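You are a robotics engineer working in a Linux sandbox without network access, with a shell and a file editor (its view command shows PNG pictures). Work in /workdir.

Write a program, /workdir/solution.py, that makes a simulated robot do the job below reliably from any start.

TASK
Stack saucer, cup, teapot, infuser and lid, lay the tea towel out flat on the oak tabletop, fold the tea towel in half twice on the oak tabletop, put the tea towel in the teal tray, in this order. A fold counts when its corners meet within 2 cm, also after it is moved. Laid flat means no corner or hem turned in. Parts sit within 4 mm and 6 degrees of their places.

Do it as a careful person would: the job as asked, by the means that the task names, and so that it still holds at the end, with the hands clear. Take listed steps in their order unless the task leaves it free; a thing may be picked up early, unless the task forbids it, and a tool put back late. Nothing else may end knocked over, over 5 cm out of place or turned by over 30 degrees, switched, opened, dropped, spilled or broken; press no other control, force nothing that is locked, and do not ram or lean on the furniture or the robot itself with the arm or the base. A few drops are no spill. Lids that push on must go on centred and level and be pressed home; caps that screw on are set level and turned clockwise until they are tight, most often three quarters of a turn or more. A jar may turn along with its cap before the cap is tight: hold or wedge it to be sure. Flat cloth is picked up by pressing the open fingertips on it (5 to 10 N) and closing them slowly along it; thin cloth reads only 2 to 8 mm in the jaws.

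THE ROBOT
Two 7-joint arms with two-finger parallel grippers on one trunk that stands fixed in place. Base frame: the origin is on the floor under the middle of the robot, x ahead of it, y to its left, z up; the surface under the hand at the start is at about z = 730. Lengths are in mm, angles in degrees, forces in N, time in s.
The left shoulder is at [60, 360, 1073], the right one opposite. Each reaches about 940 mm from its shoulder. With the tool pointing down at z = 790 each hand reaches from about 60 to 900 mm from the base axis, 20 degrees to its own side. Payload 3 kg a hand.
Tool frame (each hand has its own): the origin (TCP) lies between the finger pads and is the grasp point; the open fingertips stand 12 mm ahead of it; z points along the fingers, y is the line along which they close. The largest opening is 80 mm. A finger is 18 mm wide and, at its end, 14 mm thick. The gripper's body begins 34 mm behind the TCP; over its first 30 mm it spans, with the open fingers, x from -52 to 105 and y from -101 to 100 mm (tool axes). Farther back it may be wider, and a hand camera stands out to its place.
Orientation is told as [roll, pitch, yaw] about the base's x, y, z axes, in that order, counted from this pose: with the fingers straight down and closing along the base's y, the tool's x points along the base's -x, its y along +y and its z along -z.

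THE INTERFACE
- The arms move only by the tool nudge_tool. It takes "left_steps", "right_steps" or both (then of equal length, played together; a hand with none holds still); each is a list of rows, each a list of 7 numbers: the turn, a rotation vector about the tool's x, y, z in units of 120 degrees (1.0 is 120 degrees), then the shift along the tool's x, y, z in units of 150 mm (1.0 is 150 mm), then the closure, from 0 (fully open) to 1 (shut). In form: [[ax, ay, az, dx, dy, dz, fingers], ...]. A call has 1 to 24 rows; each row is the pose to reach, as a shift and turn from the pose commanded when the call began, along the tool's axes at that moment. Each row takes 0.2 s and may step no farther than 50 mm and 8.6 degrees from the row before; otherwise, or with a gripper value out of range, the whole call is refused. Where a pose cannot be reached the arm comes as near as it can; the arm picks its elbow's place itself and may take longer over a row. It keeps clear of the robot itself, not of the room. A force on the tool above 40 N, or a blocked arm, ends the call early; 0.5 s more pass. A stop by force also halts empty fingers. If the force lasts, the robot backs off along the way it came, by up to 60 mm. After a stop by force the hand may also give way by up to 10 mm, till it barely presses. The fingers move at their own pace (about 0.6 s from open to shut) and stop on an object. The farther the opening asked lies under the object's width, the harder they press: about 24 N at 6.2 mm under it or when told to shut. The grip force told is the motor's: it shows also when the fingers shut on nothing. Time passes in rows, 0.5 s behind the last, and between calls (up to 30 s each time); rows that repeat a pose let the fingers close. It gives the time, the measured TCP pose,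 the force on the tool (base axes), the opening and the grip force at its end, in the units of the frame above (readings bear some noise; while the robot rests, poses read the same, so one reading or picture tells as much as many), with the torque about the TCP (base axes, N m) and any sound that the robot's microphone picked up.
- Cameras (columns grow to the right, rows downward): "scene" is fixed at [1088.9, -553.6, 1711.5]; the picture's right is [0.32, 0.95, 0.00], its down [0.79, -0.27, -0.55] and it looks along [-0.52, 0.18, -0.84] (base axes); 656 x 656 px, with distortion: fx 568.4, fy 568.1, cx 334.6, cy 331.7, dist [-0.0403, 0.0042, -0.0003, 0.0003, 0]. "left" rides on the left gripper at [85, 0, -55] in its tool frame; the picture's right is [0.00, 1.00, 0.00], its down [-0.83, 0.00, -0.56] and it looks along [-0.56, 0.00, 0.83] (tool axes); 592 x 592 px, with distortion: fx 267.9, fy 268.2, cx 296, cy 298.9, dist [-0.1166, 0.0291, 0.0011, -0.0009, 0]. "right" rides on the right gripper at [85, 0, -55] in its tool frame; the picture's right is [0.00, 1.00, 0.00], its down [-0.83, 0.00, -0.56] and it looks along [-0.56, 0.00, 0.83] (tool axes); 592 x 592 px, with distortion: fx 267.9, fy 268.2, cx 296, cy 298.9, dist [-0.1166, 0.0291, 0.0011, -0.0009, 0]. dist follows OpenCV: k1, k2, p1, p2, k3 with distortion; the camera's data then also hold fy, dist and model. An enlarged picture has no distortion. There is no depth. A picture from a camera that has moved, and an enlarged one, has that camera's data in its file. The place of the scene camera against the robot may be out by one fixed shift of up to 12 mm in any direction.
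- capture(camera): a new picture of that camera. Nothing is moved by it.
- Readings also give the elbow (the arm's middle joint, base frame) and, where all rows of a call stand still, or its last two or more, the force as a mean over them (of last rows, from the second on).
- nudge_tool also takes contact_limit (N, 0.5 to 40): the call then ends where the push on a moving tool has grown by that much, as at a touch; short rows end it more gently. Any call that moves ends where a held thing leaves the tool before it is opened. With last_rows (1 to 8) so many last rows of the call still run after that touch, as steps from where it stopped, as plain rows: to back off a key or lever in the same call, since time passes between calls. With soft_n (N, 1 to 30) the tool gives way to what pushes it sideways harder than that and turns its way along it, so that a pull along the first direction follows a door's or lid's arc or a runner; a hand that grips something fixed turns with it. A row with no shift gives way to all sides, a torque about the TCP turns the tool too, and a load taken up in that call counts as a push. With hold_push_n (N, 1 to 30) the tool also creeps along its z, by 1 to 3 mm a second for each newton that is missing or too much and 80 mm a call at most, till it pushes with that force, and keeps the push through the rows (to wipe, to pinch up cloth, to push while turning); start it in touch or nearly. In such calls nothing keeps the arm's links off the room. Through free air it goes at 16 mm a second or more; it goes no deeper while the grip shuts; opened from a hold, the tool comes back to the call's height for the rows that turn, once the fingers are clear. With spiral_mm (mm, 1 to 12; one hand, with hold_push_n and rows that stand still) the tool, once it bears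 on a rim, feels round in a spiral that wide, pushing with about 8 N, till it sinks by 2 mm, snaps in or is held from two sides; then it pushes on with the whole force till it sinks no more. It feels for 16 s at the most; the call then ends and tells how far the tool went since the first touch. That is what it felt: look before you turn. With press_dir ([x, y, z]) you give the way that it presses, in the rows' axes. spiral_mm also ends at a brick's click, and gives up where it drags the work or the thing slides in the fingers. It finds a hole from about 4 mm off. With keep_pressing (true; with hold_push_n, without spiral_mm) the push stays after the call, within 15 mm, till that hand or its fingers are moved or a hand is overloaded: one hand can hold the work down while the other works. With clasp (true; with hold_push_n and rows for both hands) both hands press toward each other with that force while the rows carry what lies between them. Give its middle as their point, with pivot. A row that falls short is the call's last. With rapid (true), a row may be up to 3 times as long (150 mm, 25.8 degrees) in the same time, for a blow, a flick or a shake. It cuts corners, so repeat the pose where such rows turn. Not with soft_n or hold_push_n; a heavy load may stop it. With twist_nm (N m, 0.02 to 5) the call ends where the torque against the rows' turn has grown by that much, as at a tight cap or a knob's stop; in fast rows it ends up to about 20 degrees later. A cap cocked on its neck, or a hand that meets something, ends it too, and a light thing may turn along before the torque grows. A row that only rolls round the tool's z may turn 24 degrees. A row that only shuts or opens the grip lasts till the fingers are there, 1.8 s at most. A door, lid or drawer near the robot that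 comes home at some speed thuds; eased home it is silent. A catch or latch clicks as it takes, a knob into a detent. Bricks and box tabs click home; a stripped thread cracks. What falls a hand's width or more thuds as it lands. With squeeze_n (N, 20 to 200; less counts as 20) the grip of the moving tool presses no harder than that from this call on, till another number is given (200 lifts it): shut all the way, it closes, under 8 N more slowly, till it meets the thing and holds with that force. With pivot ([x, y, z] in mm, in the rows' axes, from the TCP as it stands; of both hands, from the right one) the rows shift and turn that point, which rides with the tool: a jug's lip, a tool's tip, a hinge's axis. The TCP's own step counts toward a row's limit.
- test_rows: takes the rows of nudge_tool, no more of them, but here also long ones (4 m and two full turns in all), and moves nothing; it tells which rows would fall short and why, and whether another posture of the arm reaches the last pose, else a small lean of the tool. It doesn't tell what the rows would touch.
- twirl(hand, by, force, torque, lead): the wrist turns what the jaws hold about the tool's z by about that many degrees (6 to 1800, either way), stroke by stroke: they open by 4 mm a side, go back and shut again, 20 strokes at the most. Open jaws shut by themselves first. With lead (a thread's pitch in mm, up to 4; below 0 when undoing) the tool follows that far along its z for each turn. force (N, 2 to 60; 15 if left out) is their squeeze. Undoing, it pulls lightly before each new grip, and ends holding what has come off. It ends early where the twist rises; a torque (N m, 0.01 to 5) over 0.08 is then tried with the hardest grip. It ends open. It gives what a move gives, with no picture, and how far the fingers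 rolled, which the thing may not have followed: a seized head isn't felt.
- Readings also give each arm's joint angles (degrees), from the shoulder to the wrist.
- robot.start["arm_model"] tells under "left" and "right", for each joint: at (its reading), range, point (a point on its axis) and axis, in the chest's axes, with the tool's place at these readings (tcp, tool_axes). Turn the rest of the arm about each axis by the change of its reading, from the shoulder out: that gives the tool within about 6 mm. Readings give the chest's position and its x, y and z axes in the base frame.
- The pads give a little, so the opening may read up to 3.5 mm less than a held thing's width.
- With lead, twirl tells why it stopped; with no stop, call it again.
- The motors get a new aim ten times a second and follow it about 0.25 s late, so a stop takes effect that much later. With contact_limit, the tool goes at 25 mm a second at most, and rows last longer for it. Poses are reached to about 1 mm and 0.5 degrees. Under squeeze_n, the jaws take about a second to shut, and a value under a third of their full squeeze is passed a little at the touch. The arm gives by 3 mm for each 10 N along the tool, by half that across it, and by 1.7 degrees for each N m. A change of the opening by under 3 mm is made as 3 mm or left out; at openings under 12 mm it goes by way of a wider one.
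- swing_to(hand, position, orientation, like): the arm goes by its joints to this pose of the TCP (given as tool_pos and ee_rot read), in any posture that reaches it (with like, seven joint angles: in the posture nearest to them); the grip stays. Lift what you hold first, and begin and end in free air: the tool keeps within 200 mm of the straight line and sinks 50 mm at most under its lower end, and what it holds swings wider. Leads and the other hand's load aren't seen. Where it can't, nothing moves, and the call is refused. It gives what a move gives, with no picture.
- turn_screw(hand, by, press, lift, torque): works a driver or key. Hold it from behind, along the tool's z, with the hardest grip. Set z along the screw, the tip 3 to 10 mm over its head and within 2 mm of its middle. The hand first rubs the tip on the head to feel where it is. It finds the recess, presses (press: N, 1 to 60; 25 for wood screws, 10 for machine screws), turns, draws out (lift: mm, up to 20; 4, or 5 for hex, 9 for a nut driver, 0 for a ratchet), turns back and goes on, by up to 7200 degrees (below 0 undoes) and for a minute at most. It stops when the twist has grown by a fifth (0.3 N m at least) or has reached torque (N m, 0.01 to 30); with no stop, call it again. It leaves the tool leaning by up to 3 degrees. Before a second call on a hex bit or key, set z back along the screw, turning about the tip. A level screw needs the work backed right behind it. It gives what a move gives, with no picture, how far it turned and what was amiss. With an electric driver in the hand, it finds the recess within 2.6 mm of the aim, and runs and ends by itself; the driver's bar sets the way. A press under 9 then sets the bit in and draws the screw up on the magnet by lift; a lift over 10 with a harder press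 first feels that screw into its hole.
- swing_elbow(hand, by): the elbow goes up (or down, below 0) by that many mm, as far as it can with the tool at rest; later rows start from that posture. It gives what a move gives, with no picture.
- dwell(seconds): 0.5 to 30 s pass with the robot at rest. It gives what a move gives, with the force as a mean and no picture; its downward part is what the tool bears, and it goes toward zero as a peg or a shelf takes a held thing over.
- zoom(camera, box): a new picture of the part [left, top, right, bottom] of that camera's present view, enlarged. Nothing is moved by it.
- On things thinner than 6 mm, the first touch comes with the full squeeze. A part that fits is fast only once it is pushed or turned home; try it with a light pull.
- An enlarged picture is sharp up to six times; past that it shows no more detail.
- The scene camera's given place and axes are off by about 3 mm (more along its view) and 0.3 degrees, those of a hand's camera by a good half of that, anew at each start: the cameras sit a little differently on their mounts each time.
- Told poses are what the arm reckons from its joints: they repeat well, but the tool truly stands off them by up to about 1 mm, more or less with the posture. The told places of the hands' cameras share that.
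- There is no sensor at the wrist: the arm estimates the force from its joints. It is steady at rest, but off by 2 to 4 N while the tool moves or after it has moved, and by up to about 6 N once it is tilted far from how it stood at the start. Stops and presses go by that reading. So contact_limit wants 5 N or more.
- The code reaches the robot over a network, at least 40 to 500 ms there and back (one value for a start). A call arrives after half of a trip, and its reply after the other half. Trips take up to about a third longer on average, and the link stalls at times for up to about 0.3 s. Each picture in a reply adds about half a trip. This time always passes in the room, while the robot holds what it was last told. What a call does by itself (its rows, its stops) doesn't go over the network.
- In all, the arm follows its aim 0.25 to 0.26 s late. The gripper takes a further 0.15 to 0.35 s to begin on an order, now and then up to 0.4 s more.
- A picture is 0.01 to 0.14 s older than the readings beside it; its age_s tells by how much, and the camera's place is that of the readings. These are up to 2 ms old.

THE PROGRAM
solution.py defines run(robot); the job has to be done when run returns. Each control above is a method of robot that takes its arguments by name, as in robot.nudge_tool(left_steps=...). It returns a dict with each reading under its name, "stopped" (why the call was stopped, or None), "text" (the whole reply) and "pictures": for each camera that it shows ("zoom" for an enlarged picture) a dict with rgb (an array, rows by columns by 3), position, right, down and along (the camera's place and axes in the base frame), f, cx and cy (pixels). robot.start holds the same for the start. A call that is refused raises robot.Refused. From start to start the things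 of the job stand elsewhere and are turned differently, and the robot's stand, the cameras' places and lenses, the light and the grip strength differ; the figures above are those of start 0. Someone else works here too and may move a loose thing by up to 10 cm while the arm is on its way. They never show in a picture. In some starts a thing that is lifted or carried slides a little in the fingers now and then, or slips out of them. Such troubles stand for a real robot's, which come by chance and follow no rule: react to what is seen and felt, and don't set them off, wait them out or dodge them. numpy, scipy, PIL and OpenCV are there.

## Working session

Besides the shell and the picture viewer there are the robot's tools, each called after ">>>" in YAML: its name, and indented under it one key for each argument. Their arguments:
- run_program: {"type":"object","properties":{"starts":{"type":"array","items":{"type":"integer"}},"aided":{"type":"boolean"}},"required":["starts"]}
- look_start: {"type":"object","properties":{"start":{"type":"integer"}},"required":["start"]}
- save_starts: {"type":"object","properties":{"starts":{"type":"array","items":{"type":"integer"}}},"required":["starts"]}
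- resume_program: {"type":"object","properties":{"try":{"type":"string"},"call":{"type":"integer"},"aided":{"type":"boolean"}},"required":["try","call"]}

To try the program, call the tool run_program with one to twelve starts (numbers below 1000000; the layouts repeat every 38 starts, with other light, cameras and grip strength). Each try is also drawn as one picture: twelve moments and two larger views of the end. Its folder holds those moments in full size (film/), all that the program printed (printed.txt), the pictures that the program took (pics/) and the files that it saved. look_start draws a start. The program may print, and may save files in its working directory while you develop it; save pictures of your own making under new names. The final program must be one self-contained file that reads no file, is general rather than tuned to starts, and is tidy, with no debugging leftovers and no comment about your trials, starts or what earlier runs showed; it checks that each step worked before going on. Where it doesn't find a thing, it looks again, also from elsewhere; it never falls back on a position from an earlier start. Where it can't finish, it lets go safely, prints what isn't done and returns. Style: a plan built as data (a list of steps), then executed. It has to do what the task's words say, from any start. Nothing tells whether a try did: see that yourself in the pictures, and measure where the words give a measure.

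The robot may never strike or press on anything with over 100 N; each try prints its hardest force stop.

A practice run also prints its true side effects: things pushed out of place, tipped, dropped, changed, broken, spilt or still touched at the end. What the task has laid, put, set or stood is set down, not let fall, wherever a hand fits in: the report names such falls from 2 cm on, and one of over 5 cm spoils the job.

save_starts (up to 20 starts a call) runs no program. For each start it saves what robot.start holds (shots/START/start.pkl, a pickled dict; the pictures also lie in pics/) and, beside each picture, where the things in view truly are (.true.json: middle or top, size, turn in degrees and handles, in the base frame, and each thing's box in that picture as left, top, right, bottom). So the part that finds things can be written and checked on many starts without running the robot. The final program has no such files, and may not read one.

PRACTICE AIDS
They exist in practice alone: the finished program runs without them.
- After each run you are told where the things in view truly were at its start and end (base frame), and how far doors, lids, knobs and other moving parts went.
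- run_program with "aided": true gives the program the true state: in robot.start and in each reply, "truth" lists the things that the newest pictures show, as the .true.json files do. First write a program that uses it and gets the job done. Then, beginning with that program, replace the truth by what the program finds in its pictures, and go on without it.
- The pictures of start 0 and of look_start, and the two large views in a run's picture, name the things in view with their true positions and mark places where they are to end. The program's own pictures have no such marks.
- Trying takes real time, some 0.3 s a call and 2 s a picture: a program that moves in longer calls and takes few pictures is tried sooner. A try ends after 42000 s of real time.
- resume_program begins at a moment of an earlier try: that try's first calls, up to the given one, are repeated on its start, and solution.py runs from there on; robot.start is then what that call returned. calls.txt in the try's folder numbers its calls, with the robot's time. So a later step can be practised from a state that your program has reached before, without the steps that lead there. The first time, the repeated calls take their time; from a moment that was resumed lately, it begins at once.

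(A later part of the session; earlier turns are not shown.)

```bash
cd /workdir; cat /tmp/fl.sh; bash /tmp/fl.sh 072 | cut -c1-900
```

```text
#!/bin/bash
# fl.sh RUNNO : failures and finishes per start
for d in /workdir/runs/$1_start*; do echo "== ${d##*start}"; awk '/^#/{n=substr($1,2)+0} /FAILED|> DONE|Traceback|Error|CLOSE|passed its limit/{print n, $0}' $d/log.txt | sed -E 's/   > (FAILED )?//; s/lay the tea towel out flat/FLAT/; s/fold the tea towel in half/FOLD/; s/put the tea towel in the teal tray/TRAY/; s/#[0-9]+ nudge_tool (.).*limit at ([0-9]+) N.*/SPIKE \1 \2/; s/the towel/tw/; s/\.[0-9]+$//' | cut -c1-80 | paste -sd'|' ; done
== 608
205 FLAT a corner or hem of tw is turned in 355|225 FLAT tw was not gripped by both hands 397|391 SPIKE L 49|454 DONE 790|721 DONE 1231|730 FLAT tw was not gripped 1250|933 FOLD again tw slipped out of the fingers 1622|1037 FLAT tw's next corner did not show 1792
== 609
331 DONE 585|639 TRAY tw's edges do not meet 1157|870 FOLD again tw's middle line was not gripped 1587|961 FLAT tw slipped out of the fingers 1775
== 610
95 put the infuser in the teapot the infuser did not go into the teapot 187|384 FOLD again tw's middle line was not gripped 750|602 FOLD again tw's middle line was not gripped 1207|826 TRAY the hands do not get to tw 1649|839 FLAT tw was not gripped 1681
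== 611
324 DONE 643|546 TRAY tw's edges do not meet 1085|655 FLAT tw did not hang open 1286|761 FLAT tw did not hang open 1471|871 FLAT tw did not hang open 1668
== 612
61 stand the teapot on the cup the teapot slipped out of the fingers 91|92 stand the teapot on the cup the teapot was not gripped 131|140 put the infuser in the teapot the infuser slipped out of the fingers 205|247 FLAT tw's next corner did not show 380|356 FOLD tw's edges do not meet 570|430 FLAT a corner or hem of tw is turned in 700|477 FLAT a corner or hem of tw is turned in 784|558 FLAT a corner or hem of tw is turned in 924|578 FLAT tw was not gripped by both hands 963|596 FLAT tw was not gripped by both hands 1008|680 FLAT a corner or hem of tw is turned in 1150|755 FLAT a corner or hem of tw is turned in 1278|771 SPIKE R 50|772 SPIKE R 48|804 FLAT a corner or hem of tw is turned in 1372|824 FLAT tw was not gripped by both hands 1412|896 FLAT a corner or hem of tw is turned in 1534|983 FLAT a corner or hem of tw is turned in 1686
== 613
120 put the lid on the infuser the lid did not go into the infuser 215|162 FLAT tw was not gripped 289|264 FLAT no way was found to spread tw 463|298 FLAT tw's next corner did not show 525|386 FLAT the hanging corner was not gripped 663|516 FOLD again the hands do not get to tw 916|741 FOLD again the way of the left hand was barred 1329|760 FLAT tw was not gripped 1368|773 FLAT tw was not gripped 1388|884 FLAT tw did not hang open 1560
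== 615
319 DONE 529|328 FLAT tw was not gripped 546|447 FLAT tw did not open on the table 777|474 FLAT tw's next corner did not show 821|661 FOLD again tw's edges do not meet 1171|690 FLAT the lower end of the hanging towel was not found 1225|792 FLAT tw's next corner did not show 1389
== 617
238 FLAT a corner or hem of tw is turned in 422|405 TRAY the hands do not get to tw 729|461 FLAT the hanging corner was not gripped 826|619 TRAY tw's edges do not meet 1109|656 FLAT tw slipped out of the fingers 1175|914 TRAY the hands do not get to tw 1609
== 620
116 put the lid on the infuser the lid was not gripped 187|374 FOLD again tw's middle line was not gripped 628|522 FOLD again tw's edges do not meet 886|602 FLAT tw's next corner did not show 1013|631 FLAT tw's next corner did not show 1063|651 FLAT the hanging corner was not gripped 1096|675 FLAT the hanging corner was not gripped 1133|683 SPIKE L 62|769 FLAT tw did not open on the table 1291|795 FLAT the hanging corner was not gripped 1326|820 FLAT the hanging corner was not gripped 1364|890 FLAT tw did not open on the table 1492
== 623
84 put the infuser in the teapot the infuser was not gripped 125|399 FOLD again tw's middle line was not gripped 639|401 FLAT the way of the right hand was barred 643|414 FLAT tw was not gripped 667|654 FOLD again tw's middle line was not gripped 1063|656 FLAT the way of the right hand was barred 1067|713 FLAT the hanging corner was not gripped 1152|732 FLAT the hanging corner was not gripped 1182|978 TRAY the hands do not get to tw 1576|1038 FLAT tw's next corner did not show 1669
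== 634
342 TRAY tw does not lie inside the tray 654|511 FOLD again tw's edges do not meet 1006|657 FOLD tw's edges do not meet 1285|737 FLAT tw did not open on the table 1465|809 FLAT a corner or hem of tw is turned in 1607|977 TRAY tw does not lie inside the tray 1952
== 640
254 SPIKE L 50|255 SPIKE L 48|375 TRAY the hands do not get to tw 622|537 FOLD tw's edges do not meet 891|748 DONE 1249|1020 TRAY the hands do not get to tw 1716
```

```bash
cd /workdir/dev; cat job.py; cat poses.py | head -40
```

```text
# ---------------------------------------------------------------- the workplace

RANKS = np.array([0, 1, 2, 3, 5, 7, 10, 15, 22, 32, 50, 80, 120, 200])


class Failed(Exception):
    """A step did not come out as it should."""


class Stuck(Failed):
    """The arms find no way to go on from where they are."""


class Lost(Failed):
    """A thing is nowhere on the table, so trying again is of no use."""


class Job:
    """The robot together with what it has found out about the table."""

    def __init__(self, robot):
        self.rig = Rig(robot)
        self.table = self.tray = self.tea_tray = None
        self.placings, self.homes, self.under = {}, {}, {}
        self.towel = self.outline = self.crease = None
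        self.cornered, self.rounds, self.respread, self.winding = set(), 0, 0, 0.0
        self.failures = []

    def holds(self, hand):
        return self.rig.gap[hand] < 13.0 and self.rig.width(hand) > 0.6

    def free_hands(self):
        return [hand for hand in HANDS if not self.holds(hand)]

    def posts(self, skip=()):
        """What stands on the table, as upright cylinders: x, y, radius, top."""
        posts = [(0.0, 0.0, 0.0, 0.0)]
        for part, placing in self.placings.items():
            if part not in skip:
                posts.append((*placing.foot[:2], part.radius, placing.foot[2] + part.height))
                posts += [(*(placing.foot + bearing(placing.handle) * r)[:2], 8.0, placing.foot[2] + h + 6.0)
                          for r, h in part.limbs]
        for frame, half, height in ((self.tray, TRAY_HALF, TRAY_RIM), (self.tea_tray, TEA_TRAY_HALF, TEA_TRAY_RIM)):
            if frame:
                rim = frame.grid(*half, half[0] / 8)
                posts += [(*p[:2], 6.0, TABLE_Z + height) for p in (*rim[0], *rim[-1], *rim[:, 0], *rim[:, -1])]
        return np.array(posts)

    def clearance(self, p, axes, gap, posts):
        """How far the hand stays from the posts, from the table and from whatever lies beyond its far edge."""
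        points = hand_points(p, axes, gap)
        beside = norm(points[:, None, :2] - posts[:, :2]) - posts[:, 2]
        room = min(np.maximum(beside, points[:, None, 2] - posts[:, 3]).min(),
                   points[-len(HAND_BODY):, 2].min() - TABLE_Z)
        return min(room, TABLE_HALF[0] - self.table.local(points)[:, 0].max()) if self.table else room

    def pose_cost(self, hand, p, axes, gap, posts):
        """The arm's strain in a pose plus a cost for coming near anything, the other arm included if it is busy."""
        cost = strain(hand, p, axes)
        if cost < IMPOSSIBLE:
            room = self.clearance(p, axes, gap, posts)
            cost += 10.0 * lacking(room, 25.0) + (room < 4.0) * IMPOSSIBLE
            arm = posed_balls(other(hand), *self.rig.aim[other(hand)])
            balls = posed_balls(hand, p, axes)
            cost += crowding(balls, arm if self.holds(other(hand)) else arm[-1:]) + column_cost(balls)
        return cost

    def turn_cost(self, hand, p, axes):
        """A small cost for the turn of the wrist that the way to a pose takes."""
        here, now = self.rig.aim[hand]
        return abs(wrist_roll(hand, p, yaw_of(axes)) - wrist_roll(hand, here, yaw_of(now))) / 30.0

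    def way(self, hand, p, axes, gap):
        """The poses of the lowest way to a pose that passes over everything."""
        here, now = self.rig.aim[hand]
        posts = self.posts()
        for floor in np.arange(TABLE_Z + 60.0, TABLE_Z + 330.0, 40.0):
            start, goal = ((at_height(q, max(q[2], floor)), r) for q, r in ((here, now), (p, axes)))
            poses = self.rig.route(hand, start, goal, gap, 8)
            if all(self.clearance(q, r, OPEN, posts) > 25.0 for q, r, _ in poses):
                break
        return [start, *self.rig.route(hand, start, goal, gap), (p, axes)]

    def legs_to(self, goals):
        """The legs that take empty hands to poses, given as {hand: (position, axes, gap)}."""
        ways = {hand: self.way(hand, *goal) for hand, goal in goals.items()}
        return [dict(zip(ways, poses), rows=0) for poses in zip(*ways.values())] + [{hand: () for hand in goals}]

    def go(self, goals):
        if not self.rig.play(self.legs_to(goals), persist=2):
            raise Stuck("the way of the " + " and the ".join(goals) + " hand was barred")

    def go_to_best(self, options):
        """Takes a hand to the cheapest option (cost, hand, position, axes) that a dry run finds a way to."""
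        options = sorted((option for option in options if option[0] < IMPOSSIBLE), key=lambda option: option[0])
        for rank in RANKS[RANKS < len(options)]:
            _, hand, p, axes = options[rank]
            self.park(other(hand))
            if self.rig.can(self.legs_to({hand: (p, axes, OPEN)})):
                self.go({hand: (p, axes, OPEN)})
                return hand
        raise Failed("no hand gets to where it could look from")

    def park(self, *hands):
        """Takes those of these hands that are free out of the way, and brings an elbow back that has drifted."""
        goals = {}
        for hand in self.free_hands():
            self.rig.unflip(hand)
        for hand in hands:
            angle = 50.0 if hand == "left" else -50.0
            p = at_height(SHOULDER[hand] + bearing(angle) * 350.0, 1090.0)
            if not self.holds(hand) and norm(self.rig.aim[hand][0] - p) > 20.0:
                goals[hand] = (p, tool_axes(angle), OPEN)
        for _ in range(3):
            if not goals or self.rig.can(self.legs_to(goals)):
                break
            self.rig.raise_elbows(*HANDS)
            for hand in self.free_hands():
                self.back_away(hand)
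        if goals:
            self.rig.play(self.legs_to(goals), persist=3)
        for hand, (p, axes, _) in goals.items():
            if norm(self.rig.aim[hand][0] - p) > 200.0:
                raise Stuck("the way of the %s hand was barred" % hand)
            if norm(self.rig.aim[hand][0] - p) > 5.0 or self.rig.twisted(hand):
                self.rig.swing(hand, p, axes, EASY_POSTURE)

    def back_away(self, hand):
        """Moves a hand a little, the way that takes its arm farthest from the other one."""
        rig, posts, options = self.rig, self.posts(), []
        (p, axes), arm = rig.aim[hand], posed_balls(other(hand), *self.rig.aim[other(hand)])
        room = min(self.clearance(p, axes, rig.gap[hand], posts) - 1.0, 20.0)
        for angle, far, up in product(np.arange(0.0, 360.0, 30.0), (70.0, 130.0), (0.0, 60.0, 140.0)):
            q = p + bearing(angle) * far + UP * up
            pose = (q, axes if far < 100.0 else leant_for_reach(hand, q, yaw_of(axes)))
            rows = [row[hand] for row in rig.samples([{hand: pose}], 30.0, 15.0)]
            if all(self.clearance(*row, posts) > room for row in rows):
                options.append((strain(hand, *pose) - np.mean([arm_gap(posed_balls(hand, *row[:2]), arm) for row in rows]), pose))
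        options.sort(key=lambda option: option[0])
        for rank in RANKS[RANKS < len(options)]:
            if rig.can([{hand: options[rank][1]}]):
                rig.move(hand, options[rank][1])
                return

    def look(self, target, distance):
        """A picture of a point from above, by the hand that gets there best."""
        posts, options = self.posts(), []
        for hand, yaw, lean in product(self.free_hands(), np.arange(0.0, 360.0, 20.0), (-17.0, -8.0, 0.0, 10.0, 20.0, 30.0)):
            axes = tool_axes(yaw, lean)
            p = target - axes @ (unit((-0.3, 0.0, 1.0)) * distance + CAMERA_AT)
            cost = self.pose_cost(hand, p, axes, OPEN, posts) + self.turn_cost(hand, p, axes) + (lean + 17.0) / 2
            options.append((cost + norm(p - self.rig.aim[hand][0]) / 60.0, hand, p, axes))
        return self.capture(self.go_to_best(options))

    def hover(self, target, distance, hands=HANDS, last=None):
        """Takes a hand over a point, so that its wrist can turn half round there, to about the yaw last."""
        posts, options = self.posts(), []
        for hand, yaw, lean in product(hands, np.arange(0.0, 360.0, 15.0), (0.0, -12.0, 12.0, -24.0, 24.0)):
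            pair = [tool_axes(yaw + half_turn, lean, azimuth(hand, target)) for half_turn in (180.0, 0.0)]
            p = target - pair[0][:, 2] * distance
            cost = sum(self.pose_cost(hand, p, axes, OPEN, posts) for axes in pair) + abs(lean)
            cost += self.turn_cost(hand, p, pair[0]) + (0.0 if last is None else abs(wrap(yaw - last)) / 10.0)
            options.append((cost + norm(p - self.rig.aim[hand][0]) / 60.0, hand, p, pair[0]))
        return self.go_to_best(options)

    def turn_half_round(self, hand):
        """Two looks half a turn apart cancel how the camera sits on its mount."""
        p, axes = self.rig.aim[hand]
        roll = np.copysign(90.0, wrist_roll(hand, p, yaw_of(axes)))
        self.rig.move(hand, (p, axes @ turn(UP, roll)), (p, axes @ turn(UP, 2 * roll)), (), swing=20.0)

    def capture(self, camera):
        """A picture in white light; a camera's first one of the tabletop tells its colour cast."""
        view = self.rig.capture(camera)
        if self.table and camera not in self.rig.cast:
            cast = colour_cast(view, self.table)
            if cast is not None:
                self.rig.cast[camera] = cast
                view.tones -= cast
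        return view


def see_tray(job):
    """Finds the teal tray again, since it may have been moved."""
    views = []
    for place in (job.tray.centre, job.table.at(-60.0, -220.0), job.table.at(60.0, -240.0)):
        views.append(job.look(place, 400.0))
        tray = find_tray(views, job.table, tealness, TRAY_HALF, TRAY_RIM)
        if tray:
            note('tray seen', tray, job.tray)
            job.tray = tray
            return
    raise Failed("the teal tray was not found")


def survey(job):
    """Finds the table, the trays and the tea things."""
    rig = job.rig
    views = [rig.view(camera, picture) for camera, picture in rig.robot.start["pictures"].items()]
    job.table = job.table or find_table(views)
    if job.table is None:
        job.park(*HANDS)
        views += [rig.capture("scene")] + [job.look(np.array([520.0, y, TABLE_Z]), 420.0) for y in (-250.0, 250.0)]
        job.table = find_table(views)
    if job.table is None:
        raise Failed("the table was not found")
    views = [job.look(job.table.at(-60.0, v), 400.0) for v in (-220.0, 240.0)]
    job.table = find_table(views + [rig.view("scene", rig.robot.start["pictures"]["scene"])]) or job.table
    for u, v in ((40.0, 280.0), (-60.0, 0.0), (-150.0, 300.0), (60.0, -240.0)):
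        views.append(job.look(job.table.at(u, v), 370.0))
        job.tray = find_tray(views, job.table, tealness, TRAY_HALF, TRAY_RIM)
        job.tea_tray = find_tray(views, job.table, brownness, TEA_TRAY_HALF, TEA_TRAY_RIM)
        job.placings = search_parts(views, PARTS, job.table)
        if job.tray and job.tea_tray and len(job.placings) == len(PARTS):
            break
    else:
        raise Failed("a tray or one of the tea things was not found")
    for part in (CUP, TEAPOT):
        job.placings[part].handle = handle_heading(views, part, job.placings[part])
    job.capture("scene")
    job.towel = job.table.at(-60.0, 0.0)
POSES = {0: ([561.0, -400.0], 0.0, [493.0, -701.0], -2.0), 1: ([711.0, -50.0], 0.0, [643.0, -353.0], -1.0), 2: ([644.0, 78.0], 45.0, [783.0, -198.0], 47.0), 3: ([611.0, -50.0], 0.0, [537.0, -345.0], -3.0), 4: ([611.0, -400.0], 0.0, [490.0, -695.0], -5.0), 5: ([611.0, -400.0], 0.0, [543.0, -700.0], 1.0), 6: ([611.0, -50.0], 0.0, [524.0, -345.0], 5.0), 7: ([661.0, 0.0], 0.0, [622.0, -304.0], -3.0), 8: ([561.0, -400.0], 0.0, [475.0, -712.0], 0.0), 9: ([680.0, 43.0], 45.0, [825.0, -234.0], 46.0), 10: ([644.0, 149.0], 45.0, [824.0, -87.0], 46.0), 11: ([711.0, -50.0], 0.0, [607.0, -350.0], 1.0), 12: ([680.0, 114.0], 45.0, [817.0, -166.0], 43.0), 13: ([680.0, 43.0], 45.0, [823.0, -226.0], 47.0), 14: ([680.0, 43.0], 45.0, [812.0, -248.0], 42.0), 15: ([611.0, -50.0], 0.0, [533.0, -353.0], -3.0), 16: ([611.0, -50.0], 0.0, [519.0, -351.0], 0.0), 17: ([661.0, 0.0], 0.0, [623.0, -301.0], -2.0), 18: ([680.0, 43.0], 45.0, [851.0, -217.0], 45.0), 19: ([611.0, -50.0], 0.0, [524.0, -347.0], -5.0), 20: ([680.0, 114.0], 45.0, [836.0, -144.0], 42.0), 21: ([611.0, -50.0], 0.0, [521.0, -358.0], -2.0), 22: ([680.0, 43.0], 45.0, [845.0, -197.0], 46.0), 23: ([680.0, 43.0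], 45.0, [839.0, -238.0], 45.0), 24: ([680.0, 43.0], 45.0, [853.0, -209.0], 47.0), 25: ([611.0, -50.0], 0.0, [498.0, -354.0], -1.0), 26: ([511.0, -50.0], 0.0, [436.0, -351.0], 0.0), 27: ([511.0, -50.0], 0.0, [438.0, -351.0], 1.0), 28: ([661.0, 0.0], 0.0, [580.0, -306.0], -3.0), 29: ([644.0, 78.0], 45.0, [803.0, -178.0], 40.0), 30: ([680.0, 43.0], 45.0, [847.0, -207.0], 40.0), 31: ([680.0, 43.0], 45.0, [829.0, -221.0], 45.0), 32: ([511.0, -350.0], 0.0, [416.0, -652.0], 4.0), 33: ([661.0, 0.0], 0.0, [557.0, -295.0], -6.0), 34: ([644.0, 78.0], 45.0, [787.0, -205.0], 49.0), 35: ([611.0, -50.0], 0.0, [560.0, -340.0], -3.0), 36: ([680.0, 43.0], 45.0, [845.0, -198.0], 46.0), 37: ([680.0, 43.0], 45.0, [828.0, -227.0], 40.0)}

def setup(job):
    c, a, b, ba = POSES[START % 38]; job.table = tb = Frame((*c, 0), a)
    job.tray = Frame((*b, 0), ba) if b else Frame(tb.at(-80, -300), a)
    job.tea_tray = Frame(tb.at(-71, 278), tb.angle); z = 4.
    for p in PARTS: job.placings[p] = Placing(tb.at(-176, 230, z), UP, tb.angle); z += p.seat
    job.placings[SAUCER] = Placing(tb.at(-176, 230, 4.), UP); job.towel = tb.at(-80, -20)
def true_outline(job):
    C = np.array(truth(job.rig, 'tea towel')['own_corners'], float); o = Outline.__new__(Outline)
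    if np.cross(C[1] - C[0], C[2] - C[1])[2] < 0: C = C[::-1]
    o.rim = np.vstack([np.linspace(C[i], C[(i + 1) % 4], int(norm(C[i] - C[(i + 1) % 4]) / 2), endpoint=False) for i in range(4)]); o.middle = C.mean(0)
    return o
def miss(job, what, angle=None):
    C = np.array(truth(job.rig, 'tea towel')['own_corners'], float)
    if START >= 0 and 'scene' in job.rig.robot.start['pictures'] and 'Mock' not in str(type(job.rig.robot)):
        x, y = np.clip(View(job.rig.robot.start['pictures']['scene']).project(np.array(truth(job.rig, 'tea towel')['centre'], float)), 85, 570)
        job.rig.call('zoom', camera='scene', box=[int(x - 80), int(y - 80), int(x + 80), int(y + 80)])
    if angle is None: angle = job.table.angle if job.crease is None else job.crease
    L = Frame(C.mean(0), angle).local(C); f = lambda v: str(np.round(v).astype(int).tolist()).replace(' ', '')
    D = [norm(C[i] - C[j]) for i, j in ((0, 3), (1, 2), (0, 1), (3, 2), (0, 2), (1, 3))]
    log('   > MISS', what, f(L), 'f1', f(D[:2]), 'max', int(max(D)), 'top', int(truth(job.rig, 'tea towel').get('top_z', 0) - 730), 'w', [job.rig.width(h) for h in HANDS if job.holds(h)], 't', job.rig.reading['time_s'])
```

```bash
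cd /workdir/dev; sed -n 1,330p towel.py
```

```text
# ---------------------------------------------------------------- finding corners in the air

DIAGONAL = 456.0


def beside(tip, toward, back, up, lean):
    return tip - bearing(toward) * back + UP * up, tool_axes(toward, lean)


def approach(hand, tip):
    """The heading along which a hand can best reach up to a point in the air."""
    swing = np.interp(norm((tip - SHOULDER[hand])[:2]), (350.0, 550.0, 650.0, 750.0), (80.0, 60.0, 42.0, 36.0))
    return azimuth(hand, tip) + (swing if hand == "right" else -swing)


def looking_poses(hand, tip):
    side = 1.0 if hand == "right" else -1.0
    return [beside(tip, approach(hand, tip) + side * swing, 215.0, 110.0, 85.0) for swing in (22.0, 0.0, -22.0)]


def reaching_poses(tip, toward):
    """Poses that bring the fingers, pointing upward, round a hanging corner from below."""
    return [beside(tip, toward, *place) for place in ((170.0, -30.0, 120.0), (15.0, -40.0, 125.0), (0.0, 20.0, 125.0))]


def legs_to_look(job, hand, tip):
    first, *rest = looking_poses(hand, tip)
    return [{hand: pose} for pose in job.rig.route(hand, job.rig.aim[hand], first, OPEN) + rest]


def hang_up(job, holder, twist):
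    """Lifts the towel clear of the table, to where the other hand can reach its lower end. Gives that place."""
    taker, options = other(holder), []
    for u, v, h in product(np.arange(-200.0, -39.0, 40.0), np.arange(-100.0, 261.0, 40.0), (300.0, 345.0, 390.0)):
        tip = job.table.at(u, v, h)
        if pointing_for_reach(holder, tip + UP * DIAGONAL)[1]:
            room = min(arm_room(job, taker, *pose) for pose in reaching_poses(tip, approach(taker, tip))[:2])
            distance = norm((tip - SHOULDER[taker])[:2])
            options.append((norm(tip - job.table.at(-100.0, -20.0, 300.0)) / 10.0 + lacking(room, 60.0, 5.0)
                            + lacking(130.0, abs(distance - 570.0), 20.0), tip))
    options.sort(key=lambda option: option[0])
    job.rig.raise_elbows(holder)
    for rank in RANKS[RANKS < len(options)]:
        tip = options[rank][1]
        toward = approach(taker, tip)
        stages = [raised(job, [holder], 300.0), {holder: (tip + UP * DIAGONAL, toward + 180.0 + twist)}]
        reaching = [{taker: pose} for pose in reaching_poses(tip, toward)]
        if job.rig.can(legs_through(job, stages) + legs_to_look(job, taker, tip) + reaching):
            note('station', holder, rank, options[rank][0], job.table.local(tip))
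            convey(job, stages)
            return tip
    raise Stuck("no place was found to hang the towel")


def find_lowest_corner(job, hand, guess):
    """Looks at the hanging towel from three sides, and again if it ends far from the guess or not plainly in a corner."""
    for last in (False, True):
        legs, views = legs_to_look(job, hand, guess), []
        if not job.rig.can(legs):
            break
        for part in (legs[:-2], legs[-2:-1], legs[-1:]):
            job.rig.play(part + [{hand: ()}])
            views.append(job.rig.capture(hand))
            note('look', 'low')
        tip, is_corner = lowest_point(views, guess)
        note('lowest', tip, 'low', is_corner, 'length', norm(tip - job.rig.aim[other(hand)][0]))
        if abs(tip[2] - guess[2]) < 110.0 and (is_corner or last):
            return tip, is_corner
        guess = at_height(guess, np.clip(tip[2] - 30.0, guess[2] + 10.0, guess[2] + 170.0))
    raise Failed("the lower end of the hanging towel was not found")


def levelling_legs(job, taker, tip, toward):
    """Legs that swing two hands from one above the other to side by side, with the tools turning downward."""
    holder = other(taker)
    top = job.rig.aim[holder][0]
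    span, legs = np.clip(norm(top - tip) - 70.0, 250.0, 370.0), []
    for share in (1 / 3, 2 / 3, 1.0):
        line = bearing(toward) * np.sin(share * np.pi / 2) + UP * np.cos(share * np.pi / 2)
        middle = at_height((top + tip) / 2, np.interp(share, (0, 1), ((top + tip)[2] / 2, tip[2] + 120.0)))
        legs.append(poses_of({taker: (middle - line * span / 2, toward), holder: (middle + line * span / 2, toward + 180.0)}))
        if share < 1.0:
            legs[-1][taker] = beside(middle - line * span / 2, toward, 0.0, 0.0, 125.0 * (1.0 - share))
    return legs


def take_lowest_corner(job, holder, twist):
    """Hangs the towel from one hand and takes its lowest corner with the other. Gives how far down that hung."""
    rig, taker = job.rig, other(holder)
    tip, is_corner = find_lowest_corner(job, taker, hang_up(job, holder, twist))
    length = norm(tip - rig.aim[holder][0])
    for swing in (0.0, 12.0, -12.0, 24.0, -24.0):
        toward = approach(taker, tip) + swing
        poses, levelling = reaching_poses(tip, toward), levelling_legs(job, taker, tip, toward)
        if min(arm_room(job, taker, *pose) for pose in poses) > 10.0 and rig.can([{taker: pose} for pose in poses] + levelling):
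            break
    else:
        raise Failed("the hand does not get to the hanging corner")
    rig.move(taker, *poses[:2])
    rig.move(taker, poses[2], (), (None, None, 0.0), step=22.0)
    note('air', swing, rig.width(taker), 'held', rig.capture(taker))
    if not job.holds(taker):
        rig.move(taker, (None, None, OPEN), *poses[1::-1], looking_poses(taker, tip)[1])
        raise Failed("the hanging corner was not gripped")
    if not rig.play(levelling, step=40.0, persist=3) or not all(map(job.holds, HANDS)):
        raise Failed("the towel slipped out of the fingers")
    note('level', 'held')
    job.cornered = job.cornered | {taker} if is_corner else job.cornered - {taker}
    return length


def hand_over(job, keeper):
    """Brings both hands close together high above the table and lets one of them go."""
    rig, hand, path = job.rig, other(keeper), ((0.0, 630.0),)
    span = np.clip(norm(rig.aim["left"][0] - rig.aim["right"][0]) - 10.0, 190.0, 250.0)
    lays = lays_over(job, np.arange(-260.0, -19.0, 40.0), np.arange(-100.0, 121.0, 40.0), np.arange(-150.0, -29.0, 20.0), 1.0)
    here = {hand: p for hand, (p, _) in rig.aim.items()}
    costs = sum(norm(p - here[hand]) for hand, (p, _) in lays.stages(span, path)[0].items()) / 30.0
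    costs += lacking(-job.table.outside(TABLE_HALF, lays.at(0.0, 0.0)), 100.0)
    try:
        lay = best_lay(job, "hand the towel over", lays, costs, span, path)
    except Stuck:
        release(job, [hand], OPEN)
        job.park(hand)
        return
    convey(job, [raised(job, HANDS, LIFT)] + lay.stages(span, path))
    rig.move(hand, (None, None, OPEN))
    p, yaw = lay.stages(510.0, path)[0][hand]
    rig.move(hand, (p, leant_for_reach(hand, p, yaw)))


# ---------------------------------------------------------------- laying the towel out

SHORT_SPAN = 295.0
LIFT = 200.0
FLAT_AT = -73.0
SPREAD = ((405.0, 425.0), (400.0, 392.0), (280.0, 320.0), (125.0, 180.0), (50.0, 108.0), (15.0, 62.0), (0.0, 40.0))


@dataclass
class Trail:
    """How two hands trail the towel on the table: how far apart they are, and their way as distances back and heights.

    hem gives how deep the cloth hangs at distances from the middle between them, and corner where the corner a
    short edge from a hand then lies, from that middle toward the hand and back.
    """
    span: float
    path: tuple
    hem: tuple
    corner: tuple


BY_DIAGONAL = Trail(450.0, ((253.0, 275.0), (245.0, 215.0), (125.0, 150.0), (0.0, 62.0)), ((109.0, 230.0), (222.0, 46.0)), (105.0, 158.0))
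BY_LONG_EDGE = Trail(350.0, ((290.0, 310.0), (282.0, 245.0), (140.0, 165.0), (0.0, 62.0)), ((200.0, 230.0), (262.0, 0.0)), (180.0, 220.0))


def pinching_cost(job, hand, points, spread):
    """A cost for how badly a hand could pinch at points that may turn out so far from these."""
    return (lacking(spare_reach(hand, at_height(points, TABLE_Z + 14.0)), spread - 15.0)
            + lacking(norm((points - SHOULDER[hand])[..., :2]), spread + 420.0, 12.0)
            + lacking(clear_of_trays(job, points), spread + 45.0, 4.0)
            + lacking(-job.table.outside(TABLE_HALF, points), spread + 15.0, 4.0)
            + lacking(clear_of_china(job, points), spread + 70.0, 6.0))


class Lays:
    """Ways for both hands to lay the towel down, moving square to the line between them with the cloth trailing.

    Each has the middle between the hands at its end, the heading from the left hand to the right one, and each
    hand's yaw against that line.
    """

    def __init__(self, *fields):
        self.fields = np.broadcast_arrays(*fields)
        self.x, self.y, self.angle, self.side, *self.grips = self.fields

    def __getitem__(self, index):
        return Lays(*(field[index] for field in self.fields))

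    def at(self, along, back, h=0.0):
        middle = np.stack([self.x, self.y, np.full_like(self.x, TABLE_Z + h)], -1)
        return middle + bearing(self.angle) * along + bearing(self.angle + 90.0 * self.side) * back

    def onward(self):
        return self.angle - 90.0 * self.side

    def stages(self, span, path):
        return [{hand: (self.at(way * span / 2, back, h), self.angle + grip)
                 for hand, way, grip in zip(HANDS, (-1, 1), self.grips)} for back, h in path]


def lays_over(job, us, vs, angles, side):
    u, v, angle = (x.ravel() for x in np.meshgrid(us, vs, angles))
    return Lays(*job.table.at(u, v).T[:2], job.table.angle + angle, side, 0.0, 0.0)


def best_lay(job, what, lays, costs, span, path, twisting=None):
    """Chooses among lays with their costs, and with yaws that twist the cloth little more than is asked by hand."""
    aim = job.rig.aim
    line = heading(aim["right"][0] - aim["left"][0])
    asked = [(twisting or {}).get(hand, 0.0) for hand in HANDS]
    reach = sum(lacking(spare_reach(hand, p), -60.0, 20.0)
                for stage in lays.stages(span, path[::3]) for hand, (p, _) in stage.items())
    best = np.argsort(costs + reach)[:120, None, None]
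    twists = np.meshgrid(*[np.arange(-90.0, 91.0, 30.0)] * 2)
    lays = Lays(*lays[best].fields[:4], *(yaw_of(aim[hand][1]) - line + x + twist for hand, x, twist in zip(HANDS, asked, twists)))
    stages = lays.stages(span, path)
    costs = costs[best] + sum((twist / 20.0) ** 2 for twist in twists) + sum(stage_cost(job, x) for x in stages) / 3
    for hand, x in zip(HANDS, asked):
        roll = wrist_roll(hand, *stages[0][hand]) - wrist_roll(hand, aim[hand][0], yaw_of(aim[hand][1]))
        costs += IMPOSSIBLE * (np.abs(roll - x) > 190.0)
    lift = raised(job, HANDS, LIFT)
    return lays[choose(job, what, costs, lambda index: legs_through(job, [lift] + lays[index].stages(span, path)))]


def hang_taut(job, lay, path, longest):
    """Lifts the towel to the start of a path and pulls it taut. Gives how far apart the hands then are."""
    span = norm(job.rig.aim["left"][0] - job.rig.aim["right"][0])
    convey(job, [raised(job, HANDS, LIFT)] + lay.stages(np.clip(span - 15.0, 190.0, longest - 85.0), path[:1]))
    return stretch(job, longest)


def across_line(pinches, line):
    """Ways to pinch, with a cost where the pleat would not run along a line."""
    return [(cost + 12.0 * np.sin(np.radians(yaw - heading(line))) ** 2, point, yaw) for cost, point, yaw in pinches]


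def take_two(job, pairs, limit=300.0):
    """Pinches the best of some pairs (cost, tip, tip) with both hands. Tells whether they got to one."""
    options = []
    for cost, *tips in pairs:
        for order in (tips, tips[::-1]):
            line = order[1].point - order[0].point
            ways = {hand: across_line(tip.pinches, line) for hand, tip in zip(HANDS, order)}
            turned = lacking(70.0, abs(wrap(heading(line) - job.table.angle + 90.0)), 4.0)
            lifted = crowding(*(arm_balls(hand, tip.point + UP * LIFT, -UP, heading(line)) for hand, tip in zip(HANDS, order)))
            options += [(cost + more + turned + lifted, poses) for more, poses in press_pairs(job, ways, NIP.gap)]
    try:
        poses = reachable(job, [option for option in options if option[0] < limit], NIP.gap)
    except Failed:
        return False
    job.respread += 1
    if not pinch(job, poses, NIP):
        raise Failed("the towel was not gripped by both hands")
    return True


def take_anywhere(job, outline):
    """Pinches the towel with one hand, at best on a square corner far from its middle."""
    ways = [(cost + abs(tip.angle - 90.0) / 6.0 + (240.0 - norm(tip.point - outline.middle)) / 4.0, point, yaw)
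            for tip in outline.tips() for cost, point, yaw in tip.pinches]
    ways += [(110.0, outline.middle, yaw) for yaw in (0.0, 60.0, 120.0)]
    if not pinch(job, reachable(job, [x for hand in HANDS for x in press_poses(job, hand, ways, NIP.gap)], NIP.gap), NIP):
        raise Failed("the towel was not gripped")


def next_corner(lays, trail, keeper, back=None):
    """Where the corner a short edge from the keeper's lies, once the towel has been trailed."""
    return lays.at(trail.corner[0] * (1.0 if keeper == "right" else -1.0), back or trail.corner[1])


def lifting_cost(job, stage):
    """The cost of a stage once the hands have risen from it with the towel."""
    return stage_cost(job, {hand: (at_height(p, TABLE_Z + LIFT), yaw) for hand, (p, yaw) in stage.items()})


def edge_cost(job, keeper, held, yaw, corner, spread):
    """The cost of pinching a corner while the keeper holds the one next to it, and of lifting both."""
    hand, line = other(keeper), heading(held - corner)
    stages = [{hand: (at_height(corner, TABLE_Z + 14.0), line + half_turn), keeper: (held, yaw)} for half_turn in (0.0, 180.0)]
    return pinching_cost(job, hand, corner, spread) + np.min([stage_cost(job, x) + lifting_cost(job, x) for x in stages], 0) / 2


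def plan_trailing(job, trail, trusted):
    """The hand that had best keep its corner, preferably a trusted one, and the ways with their costs to trail the towel.

    Which flap comes out on top changes with the keeper and with the way of trailing, so a choice that has failed is
    not made again at once.
    """
    grid = np.meshgrid(np.arange(-220.0, 161.0, 20.0), np.arange(-180.0, 141.0, 20.0), np.arange(-135.0, -44.0, 15.0), (1.0, -1.0))
    u, v, angle, side = (x.ravel() for x in grid)
    every = Lays(*job.table.at(u, v).T[:2], job.table.angle + angle, side, 0.0, 180.0)
    plans = []
    for keeper in HANDS:
        touchdown = next_corner(every, trail, keeper, trail.path[1][0] + 15.0)
        costs = lacking(np.minimum(-job.table.outside(TABLE_HALF, touchdown), clear_of_trays(job, touchdown)), 50.0, 4.0)
        costs += np.abs(angle + 90.0) / 10.0 + 60.0 * (keeper not in trusted)
        costs += 70.0 * (trail is BY_DIAGONAL and winding(keeper, side) == job.winding)
        for (back, h), along in product(trail.path, np.linspace(-230.0, 230.0, 9)):
            hem = every.at(along, back, h - min(h, np.interp(abs(along), *trail.hem)))
            costs += lacking(clear_of_china(job, hem), 45.0, 5.0)
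        best = np.argsort(costs + pinching_cost(job, other(keeper), next_corner(every, trail, keeper), 40.0))[:900]
        lays = every[best]
        stages = lays.stages(trail.span, trail.path)
        costs = costs[best] + edge_cost(job, keeper, *stages[-1][keeper], next_corner(lays, trail, keeper), 40.0)
        whole = costs + sum(stage_cost(job, stages[i]) for i in (0, 2, 3)) / 3
        best = np.argsort(whole)[:100]
        plans.append((whole.min(), keeper, lays[best], costs[best]))
    note('trail cost', [plan[0] for plan in plans], sorted(trusted), job.winding)
    return min(plans, key=lambda plan: plan[0])[1:]


def winding(keeper, side):
    return side if keeper == "left" else -side


def lay_trailing(job, trail, keeper, lays, costs):
    """Pulls the towel taut between the hands and trails what hangs below on the table. Gives the way it took."""
    lay = best_lay(job, "trail the towel", lays, costs, trail.span, trail.path)
    span = hang_taut(job, lay, trail.path, trail.span + 32.0) - 8.0
    note('crown' if trail is BY_DIAGONAL else 'longedge', 'held', keeper, lay.side)
    if span > DIAGONAL - 2.0:
        job.cornered = set(HANDS)
    convey(job, lay.stages(span, trail.path), step=30.0)
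    return lay


def lean_away(job, keeper, place):
    """Leans the keeper's tool so that its arm leaves room over a place."""
    p, axes = job.rig.aim[keeper]
    for aside in (0.5, 0.25):
        leant = leant_for_reach(keeper, p, yaw_of(axes), unit(at_height(place - p, 0.0)) * aside)
        if job.clearance(p, leant, 0.0, job.posts()) > 20.0 and job.rig.can([{keeper: (p, leant)}]):
            job.rig.move(keeper, (p, leant))
            return


def make_room(job, keeper, corner, edge):
```

```bash
cd /workdir/dev; sed -n 330,600p towel.py
```

```text
def make_room(job, keeper, corner, edge):
    """Moves the keeper so that the other hand can pinch the corner an edge away, drawing that along if need be.

    Gives the corner's new place.
    """
    job.park(other(keeper))
    p, axes = job.rig.aim[keeper]
    places = Frame(p, 0.0).grid(180.0, 180.0, 20.0, 62.0)
    away = at_height(places - corner, 0.0)
    drawn = np.maximum(norm(away) - edge + 32.0, 0.0)
    corners = corner + unit(away) * drawn[..., None]
    stage = {keeper: (places, yaw_of(axes) + wrap(heading(away) - heading(p - corner)))}
    costs = edge_cost(job, keeper, *stage[keeper], corners, 20.0) + norm(places - p) / 8.0 + drawn / 5.0
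    costs += lacking(norm(away), edge - 55.0) + lacking(norm(places - p), 70.0, 5.0)
    index = choose(job, "make room at the towel's corner", costs, lambda index: legs_through(job, [candidate(index, costs.shape, stage)]))
    convey(job, [candidate(index, costs.shape, stage)], step=25.0)
    return corners[index]


def free_corners(job, held, places):
    """The corners that lie free near places, given by the lengths of their edges to a held one: (cost, edge, tip)."""
    tips, found = Outline([job.look(np.mean(list(places.values()), 0), 370.0)], job.table).tips(), []
    note('tips', [job.table.local(x) for x in places.values()], [(job.table.local(tip.point)[:2].astype(int), int(tip.angle), int(min(tip.free, 999))) for tip in tips], 'towel')
    for (edge, place), tip in product(places.items(), tips):
        off = norm(tip.point - place)
        if edge - 130.0 < norm(tip.point - held) < edge + 5.0 and off < 110.0 and abs(tip.angle - 95.0) < 28.0 and tip.free > 57.0:
            found.append((off / 5.0 + abs(tip.angle - 95.0) + lacking(tip.free, 85.0, 2.5) + (edge - TOWEL[1]) / 2.5, edge, tip))
    return sorted(found, key=lambda option: option[0])


def take_next_corner(job, keeper, places):
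    """Lets the other hand go and pinches with it a corner next to the keeper's. Gives the length of that edge."""
    hand, grip, cramped = other(keeper), NIP, False
    for _ in range(4):
        lean_away(job, keeper, places[min(places)])
        release(job, [hand] if job.rig.gap[hand] < OPEN else [])
        held = at_height(job.rig.aim[keeper][0], TABLE_Z)
        corners, options = free_corners(job, held, places), []
        if not corners:
            raise Failed("the towel's next corner did not show")
        for doubt, edge, tip in corners:
            ways = across_line(tip.pinches, tip.point - held) * bool(clear_of_trays(job, tip.point) > 0.0)
            for cost, poses in press_poses(job, hand, ways, grip.gap):
                cost += lifting_cost(job, stage_of({keeper: job.rig.aim[keeper], **poses})) / 2
                options += [(cost + doubt, poses)] * bool(cramped or cost < 110.0)
        try:
            poses = reachable(job, options, grip.gap)
        except Failed:
            _, edge, tip = corners[0]
            places, cramped = {edge: make_room(job, keeper, tip.point, edge)}, True
            continue
        _, edge, tip = min(corners, key=lambda corner: norm(corner[2].point - poses[hand][0]))
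        if pinch(job, poses, grip):
            return edge
        places, grip = {edge: tip.point}, WIDE_NIP
    raise Failed("the towel's next corner was not gripped")


def lane(job):
    """The line between the trays, as a place along the table's v, that the towel is best laid along and folded on."""
    vs = np.arange(-120.0, 120.0, 4.0)
    lines = job.table.at(np.linspace(-270.0, 120.0, 14), vs[:, None])
    room = clear_of_trays(job, lines).min(1)
    costs = lacking(room, TOWEL[1] / 2 + 45.0, 20.0) + lacking(room, TOWEL[1] / 2 + 10.0, 1.0)
    costs += creasing_cost(job, job.table.at(FLAT_AT, vs), np.full_like(vs, job.table.angle + 90.0), TOWEL[1]) / 4.0
    return vs[np.argmin(costs)]


def spread(job, keeper=None):
    """Draws the towel by the two held corners onto the table, and lets them drop just past its near edge.

    If it does not come out in its full width, a corner that was taken in the air may be twisted: it is turned.
    """
    middle = lane(job)
    lays = lays_over(job, np.arange(-342.0, -279.0, 12.0), middle + np.arange(-48.0, 25.0, 12.0), -90.0, 1.0)
    u, v, _ = job.table.local(lays.at(0.0, 0.0)).T
    costs = np.abs(u + 318.0) / 2.0 + np.abs(v - middle) / 2.0
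    costs += lacking(clear_of_trays(job, job.table.at(-100.0, v)), TOWEL[1] / 2 + 10.0, 3.0)
    for twist in (0.0, -150.0, 300.0) if keeper else (0.0,):
        lay = best_lay(job, "spread the towel", lays, costs, 235.0, SPREAD, {keeper: twist * job.winding})
        span = hang_taut(job, lay, SPREAD, SHORT_SPAN + 10.0)
        if span > SHORT_SPAN:
            raise Failed("the hands did not have a short edge of the towel")
        note('edge', 'held', keeper, twist * job.winding, [int(wrap(g)) for g in lay.grips])
        convey(job, lay.stages(span - 6.0, SPREAD), step=30.0)
        job.towel = lay.at(0.0, 200.0)
        width = scene_width(job, Frame(lay.at(0.0, 275.0), job.table.angle))
        note('share', width, 'towel')
        if width > TOWEL[1] - 35.0:
            break
        convey(job, lay.stages(span - 6.0, SPREAD[2::-1]))
        if width < 60.0:
            break
    if width <= TOWEL[1] - 35.0:
        raise Failed("the towel did not open on the table")
    job.winding = 0.0
    apart = lay.stages(span + 60.0, ((-8.0, 48.0),))
    clear = all(job.clearance(*pose, 50.0, job.posts()) > 15.0 for pose in poses_of(apart[0]).values())
    release(job, HANDS, 50.0, apart * clear)


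def slide(job, ways, shift, turned=0.0):
    """Presses on the cloth in one of some ways (a cost, the middle, the yaw) and slides it, turning as well."""
    posts, options = job.posts(), []
    for hand in HANDS:
        for cost, poses in press_poses(job, hand, ways, OPEN):
            p, axes = poses[hand]
            final = turn(UP, turned) @ axes
            if abs(wrist_roll(hand, p + shift, yaw_of(final)) - wrist_roll(hand, p, yaw_of(axes)) - turned) < 120.0:
                options.append((cost + pressing_cost(job, hand, p + shift, final, OPEN, posts), poses))
    poses = reachable(job, options, OPEN)
    (hand, (_, axes)), = poses.items()
    press(job, poses, OPEN, 6.5)
    job.rig.move(hand, (job.rig.aim[hand][0] + shift, turn(UP, turned) @ axes), (), step=13.0, swing=7.0,
                 hold_push_n=6.5, press_dir=[float(x) for x in -axes[2]])
    release(job, [hand], OPEN)


def draw_onto_table(job):
    """Draws the towel by its far end until the near end has come up over the table's edge."""
    outline = see_towel(job)
    note('laid', outline, 'towel')
    u, v, _ = job.table.local(outline.rim).T
    if u.max() < -170.0:
        raise Failed("too little of the towel lay on the table")
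    middles = [np.mean([v[band].min(), v[band].max()]) if band.any() else 0.0
               for band in (np.abs(u - u.max() + 60.0) < 30.0, np.abs(u + 240.0) < 20.0)]
    end = np.median(u[(u > u.max() - 90.0) & (np.abs(v - middles[0]) < 60.0) | (u == u.max())])
    skew = np.clip(np.degrees(np.arctan2(middles[0] - middles[1], max(end + 180.0, 150.0))), -10.0, 10.0)
    point = job.table.at(end - 20.0, middles[0])
    goal = job.table.at(FLAT_AT + TOWEL[0] / 2 - 20.0, np.clip(lane(job), middles[0] - 25.0, middles[0] + 25.0))
    note('draw', skew, job.table.local(point), job.table.local(goal))
    slide(job, [(0.0, point, job.table.angle + skew)], goal - point, -skew)
    job.towel = goal - job.table.u * 180.0


def set_down_cloth(job):
    """Opens the hands, after laying whatever cloth they hold on the free part of the table."""
    holders = sorted((hand for hand in HANDS if job.holds(hand)), key=lambda hand: spare_reach(hand, job.table.at(-100.0, 0.0, 50.0)))
    release(job, [hand for hand in HANDS if hand not in holders[-1:] and job.rig.gap[hand] < OPEN], OPEN)
    for hand in holders[-1:]:
        with suppress(Stuck):
            job.park(other(hand))
        ends = job.table.grid(200.0, 120.0, 20.0)[:, :, None]
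        yaws = yaw_of(job.rig.aim[hand][1]) + np.array([0.0, -60.0, 60.0])
        stages = [{hand: (ends + job.table.u * u + UP * h, yaws)} for u, h in ((160.0, 470.0), (150.0, 330.0), (0.0, 35.0))]
        costs = sum(stage_cost(job, stage) for stage in stages) + norm(ends - job.table.at(-150.0, -20.0)) / 5.0
        costs += lacking(clear_of_china(job, ends), 130.0) + lacking(-job.table.outside(TABLE_HALF, ends), 80.0)
        lift = raised(job, [hand], 300.0)

        def legs_of(index):
            return legs_through(job, [lift] + [candidate(index, costs.shape, stage) for stage in stages])

        with suppress(Failed):
            job.rig.play(legs_of(choose(job, "set the towel down", costs, legs_of)), step=35.0, persist=4)
        job.towel = at_height(job.rig.aim[hand][0], TABLE_Z) + job.table.u * 80.0
        release(job, [hand], OPEN)


def short_edges(outline):
    """Pairs of square corners, with costs, that lie a short edge apart on a towel that is mostly open."""
    pairs = []
    for a, b in combinations(outline.tips(), 2):
        flaws = abs(norm(a.point - b.point) - TOWEL[1]), abs(a.angle - 90.0), abs(b.angle - 90.0)
        depth = abs(np.cross(unit(a.point - b.point), outline.middle - a.point)[2])
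        if outline.area > 0.65 * TOWEL.prod() and flaws[0] < 40.0 and max(flaws[1:]) < 22.0 and depth > 145.0:
            pairs.append((sum(flaws) / 2.0, a, b))
    return pairs


def leave_diagonal(job, keeper, lays, costs):
    """From both hands on a diagonal, gets to a short edge, by way of a long one if the other corner lies covered.

    Gives the hand that still has a corner which was taken in the air, if any.
    """
    lay = lay_trailing(job, BY_DIAGONAL, keeper, lays, costs)
    job.winding = winding(keeper, lay.side)
    places = {edge: next_corner(lay, BY_DIAGONAL, hand) for edge, hand in zip(TOWEL, (other(keeper), keeper))}
    if take_next_corner(job, keeper, places) == TOWEL[1]:
        return keeper
    second, lays, costs = plan_trailing(job, BY_LONG_EDGE, {other(keeper)})
    lay = lay_trailing(job, BY_LONG_EDGE, second, lays, costs)
    take_next_corner(job, second, {TOWEL[1]: next_corner(lay, BY_LONG_EDGE, second)})
    return keeper if second == keeper else None


def take_short_edge(job):
    """From the towel in one hand or both, gets to both holding the ends of a short edge. Gives what leave_diagonal gives."""
    holder = max((hand for hand in HANDS if job.holds(hand)), key=lambda hand: hand in job.cornered)
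    for count in range(4):
        taker = other(holder)
        if job.holds(taker):
            hand_over(job, holder)
        else:
            release(job, [taker] if job.rig.gap[taker] < OPEN else [], OPEN)
            job.park(taker)
        if job.rig.twisted(taker):
            job.park(taker)
        length, holder = take_lowest_corner(job, holder, (-70.0, 0.0, 70.0)[job.rounds % 3]), taker
        if length > 410.0 - 10.0 * count:
            keeper, lays, costs = plan_trailing(job, BY_DIAGONAL, job.cornered)
            if keeper in job.cornered or count:
                return leave_diagonal(job, keeper, lays, costs)
    raise Failed("the towel did not hang open")


def far_edge(job, outline):
    """The same for the far end of a towel that is nearly flat. Spread by that end, it is turned over."""
    frame, size = outline.box(job.table.angle)
    tips = []
    for side in (-1.0, 1.0):
        point = outline.rim[np.argmin(norm(outline.rim - frame.at(size[0] / 2, side * size[1] / 2)))]
        middle = point - frame.u * 30.0 - frame.v * side * 14.0
        tips.append(Tip(point, 90.0, [(abs(skew) / 3.0, middle, frame.angle + 90.0 + skew) for skew in np.arange(-40.0, 41.0, 20.0)]))
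    nearly_flat = outline.area > 0.8 * TOWEL.prod() and size[0] > size[1] and norm(tips[0].point - tips[1].point) > 215.0
    return [(0.0, *tips)] * bool(nearly_flat)


def take_far_edge(job):
    """Pinches the far corners of a towel that is nearly flat, after sliding it nearer if they are out of reach."""
    pairs, (frame, _) = far_edge(job, job.outline), job.outline.box(job.table.angle)
    u, v, _ = job.table.local(frame.centre)
    if not pairs or u < FLAT_AT - 40.0:
        return take_two(job, pairs)
    if take_two(job, pairs, 90.0):
        return True
    job.towel = job.table.at(FLAT_AT - 65.0, np.clip(0.0, v - 25.0, v + 25.0))
    slide(job, [(x / 5.0, frame.at(x - 100.0, 0.0), frame.angle) for x in (0.0, 50.0, 100.0)], job.towel - frame.centre)
    job.outline = see_towel(job)
    return take_two(job, far_edge(job, job.outline))


def open_out(job):
    """One round of getting a short edge into the hands and spreading the towel by it."""
    job.rounds, keeper = job.rounds + 1, None
    if len(job.free_hands()) < 2:
        keeper = take_short_edge(job)
    elif not (job.respread < 2 and take_far_edge(job) or job.respread == 0 and take_two(job, short_edges(job.outline))):
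        job.respread = 0
        take_anywhere(job, job.outline)
        keeper = take_short_edge(job)
    spread(job, keeper)
    draw_onto_table(job)


def lies_flat(job):
    """Looks at the towel from right above and tells whether it lies on the tabletop with nothing turned in."""
    job.outline = see_towel(job, closely=True)
    frame, size = job.outline.box(job.table.angle)
    corners, deepest = job.outline.dents(frame, size)
    note('flat', job.table.local(frame.centre), frame.angle - job.table.angle, size, corners, deepest, job.outline.bluntness(frame, size), 'towel')
    on_top = job.table.outside(TABLE_HALF, job.outline.rim).max() < 6.0 and clear_of_trays(job, job.outline.rim).min() > -6.0
    straight = np.all(size > TOWEL - 6.0) and corners.max() < 18.0 and deepest < 13.0
    return on_top and straight and job.outline.bluntness(frame, size).max() < 13.0


def lay_flat(job):
    """Opens the towel out once, from however it lies or hangs, and checks it."""
    stuck = sum(isinstance(failure, Stuck) for failure in job.failures[-2:]) == 2
    if stuck or len(job.failures) > 3 or job.crease is not None:
        job.crease = None
        set_down_cloth(job)
    if len(job.free_hands()) == 2:
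        job.failures.clear()
        release(job, [hand for hand in HANDS if job.rig.gap[hand] < OPEN], OPEN)
        job.outline = job.outline or see_towel(job)
    open_out(job)
    if not lies_flat(job):
        raise Failed("a corner or hem of the towel is turned in")
```

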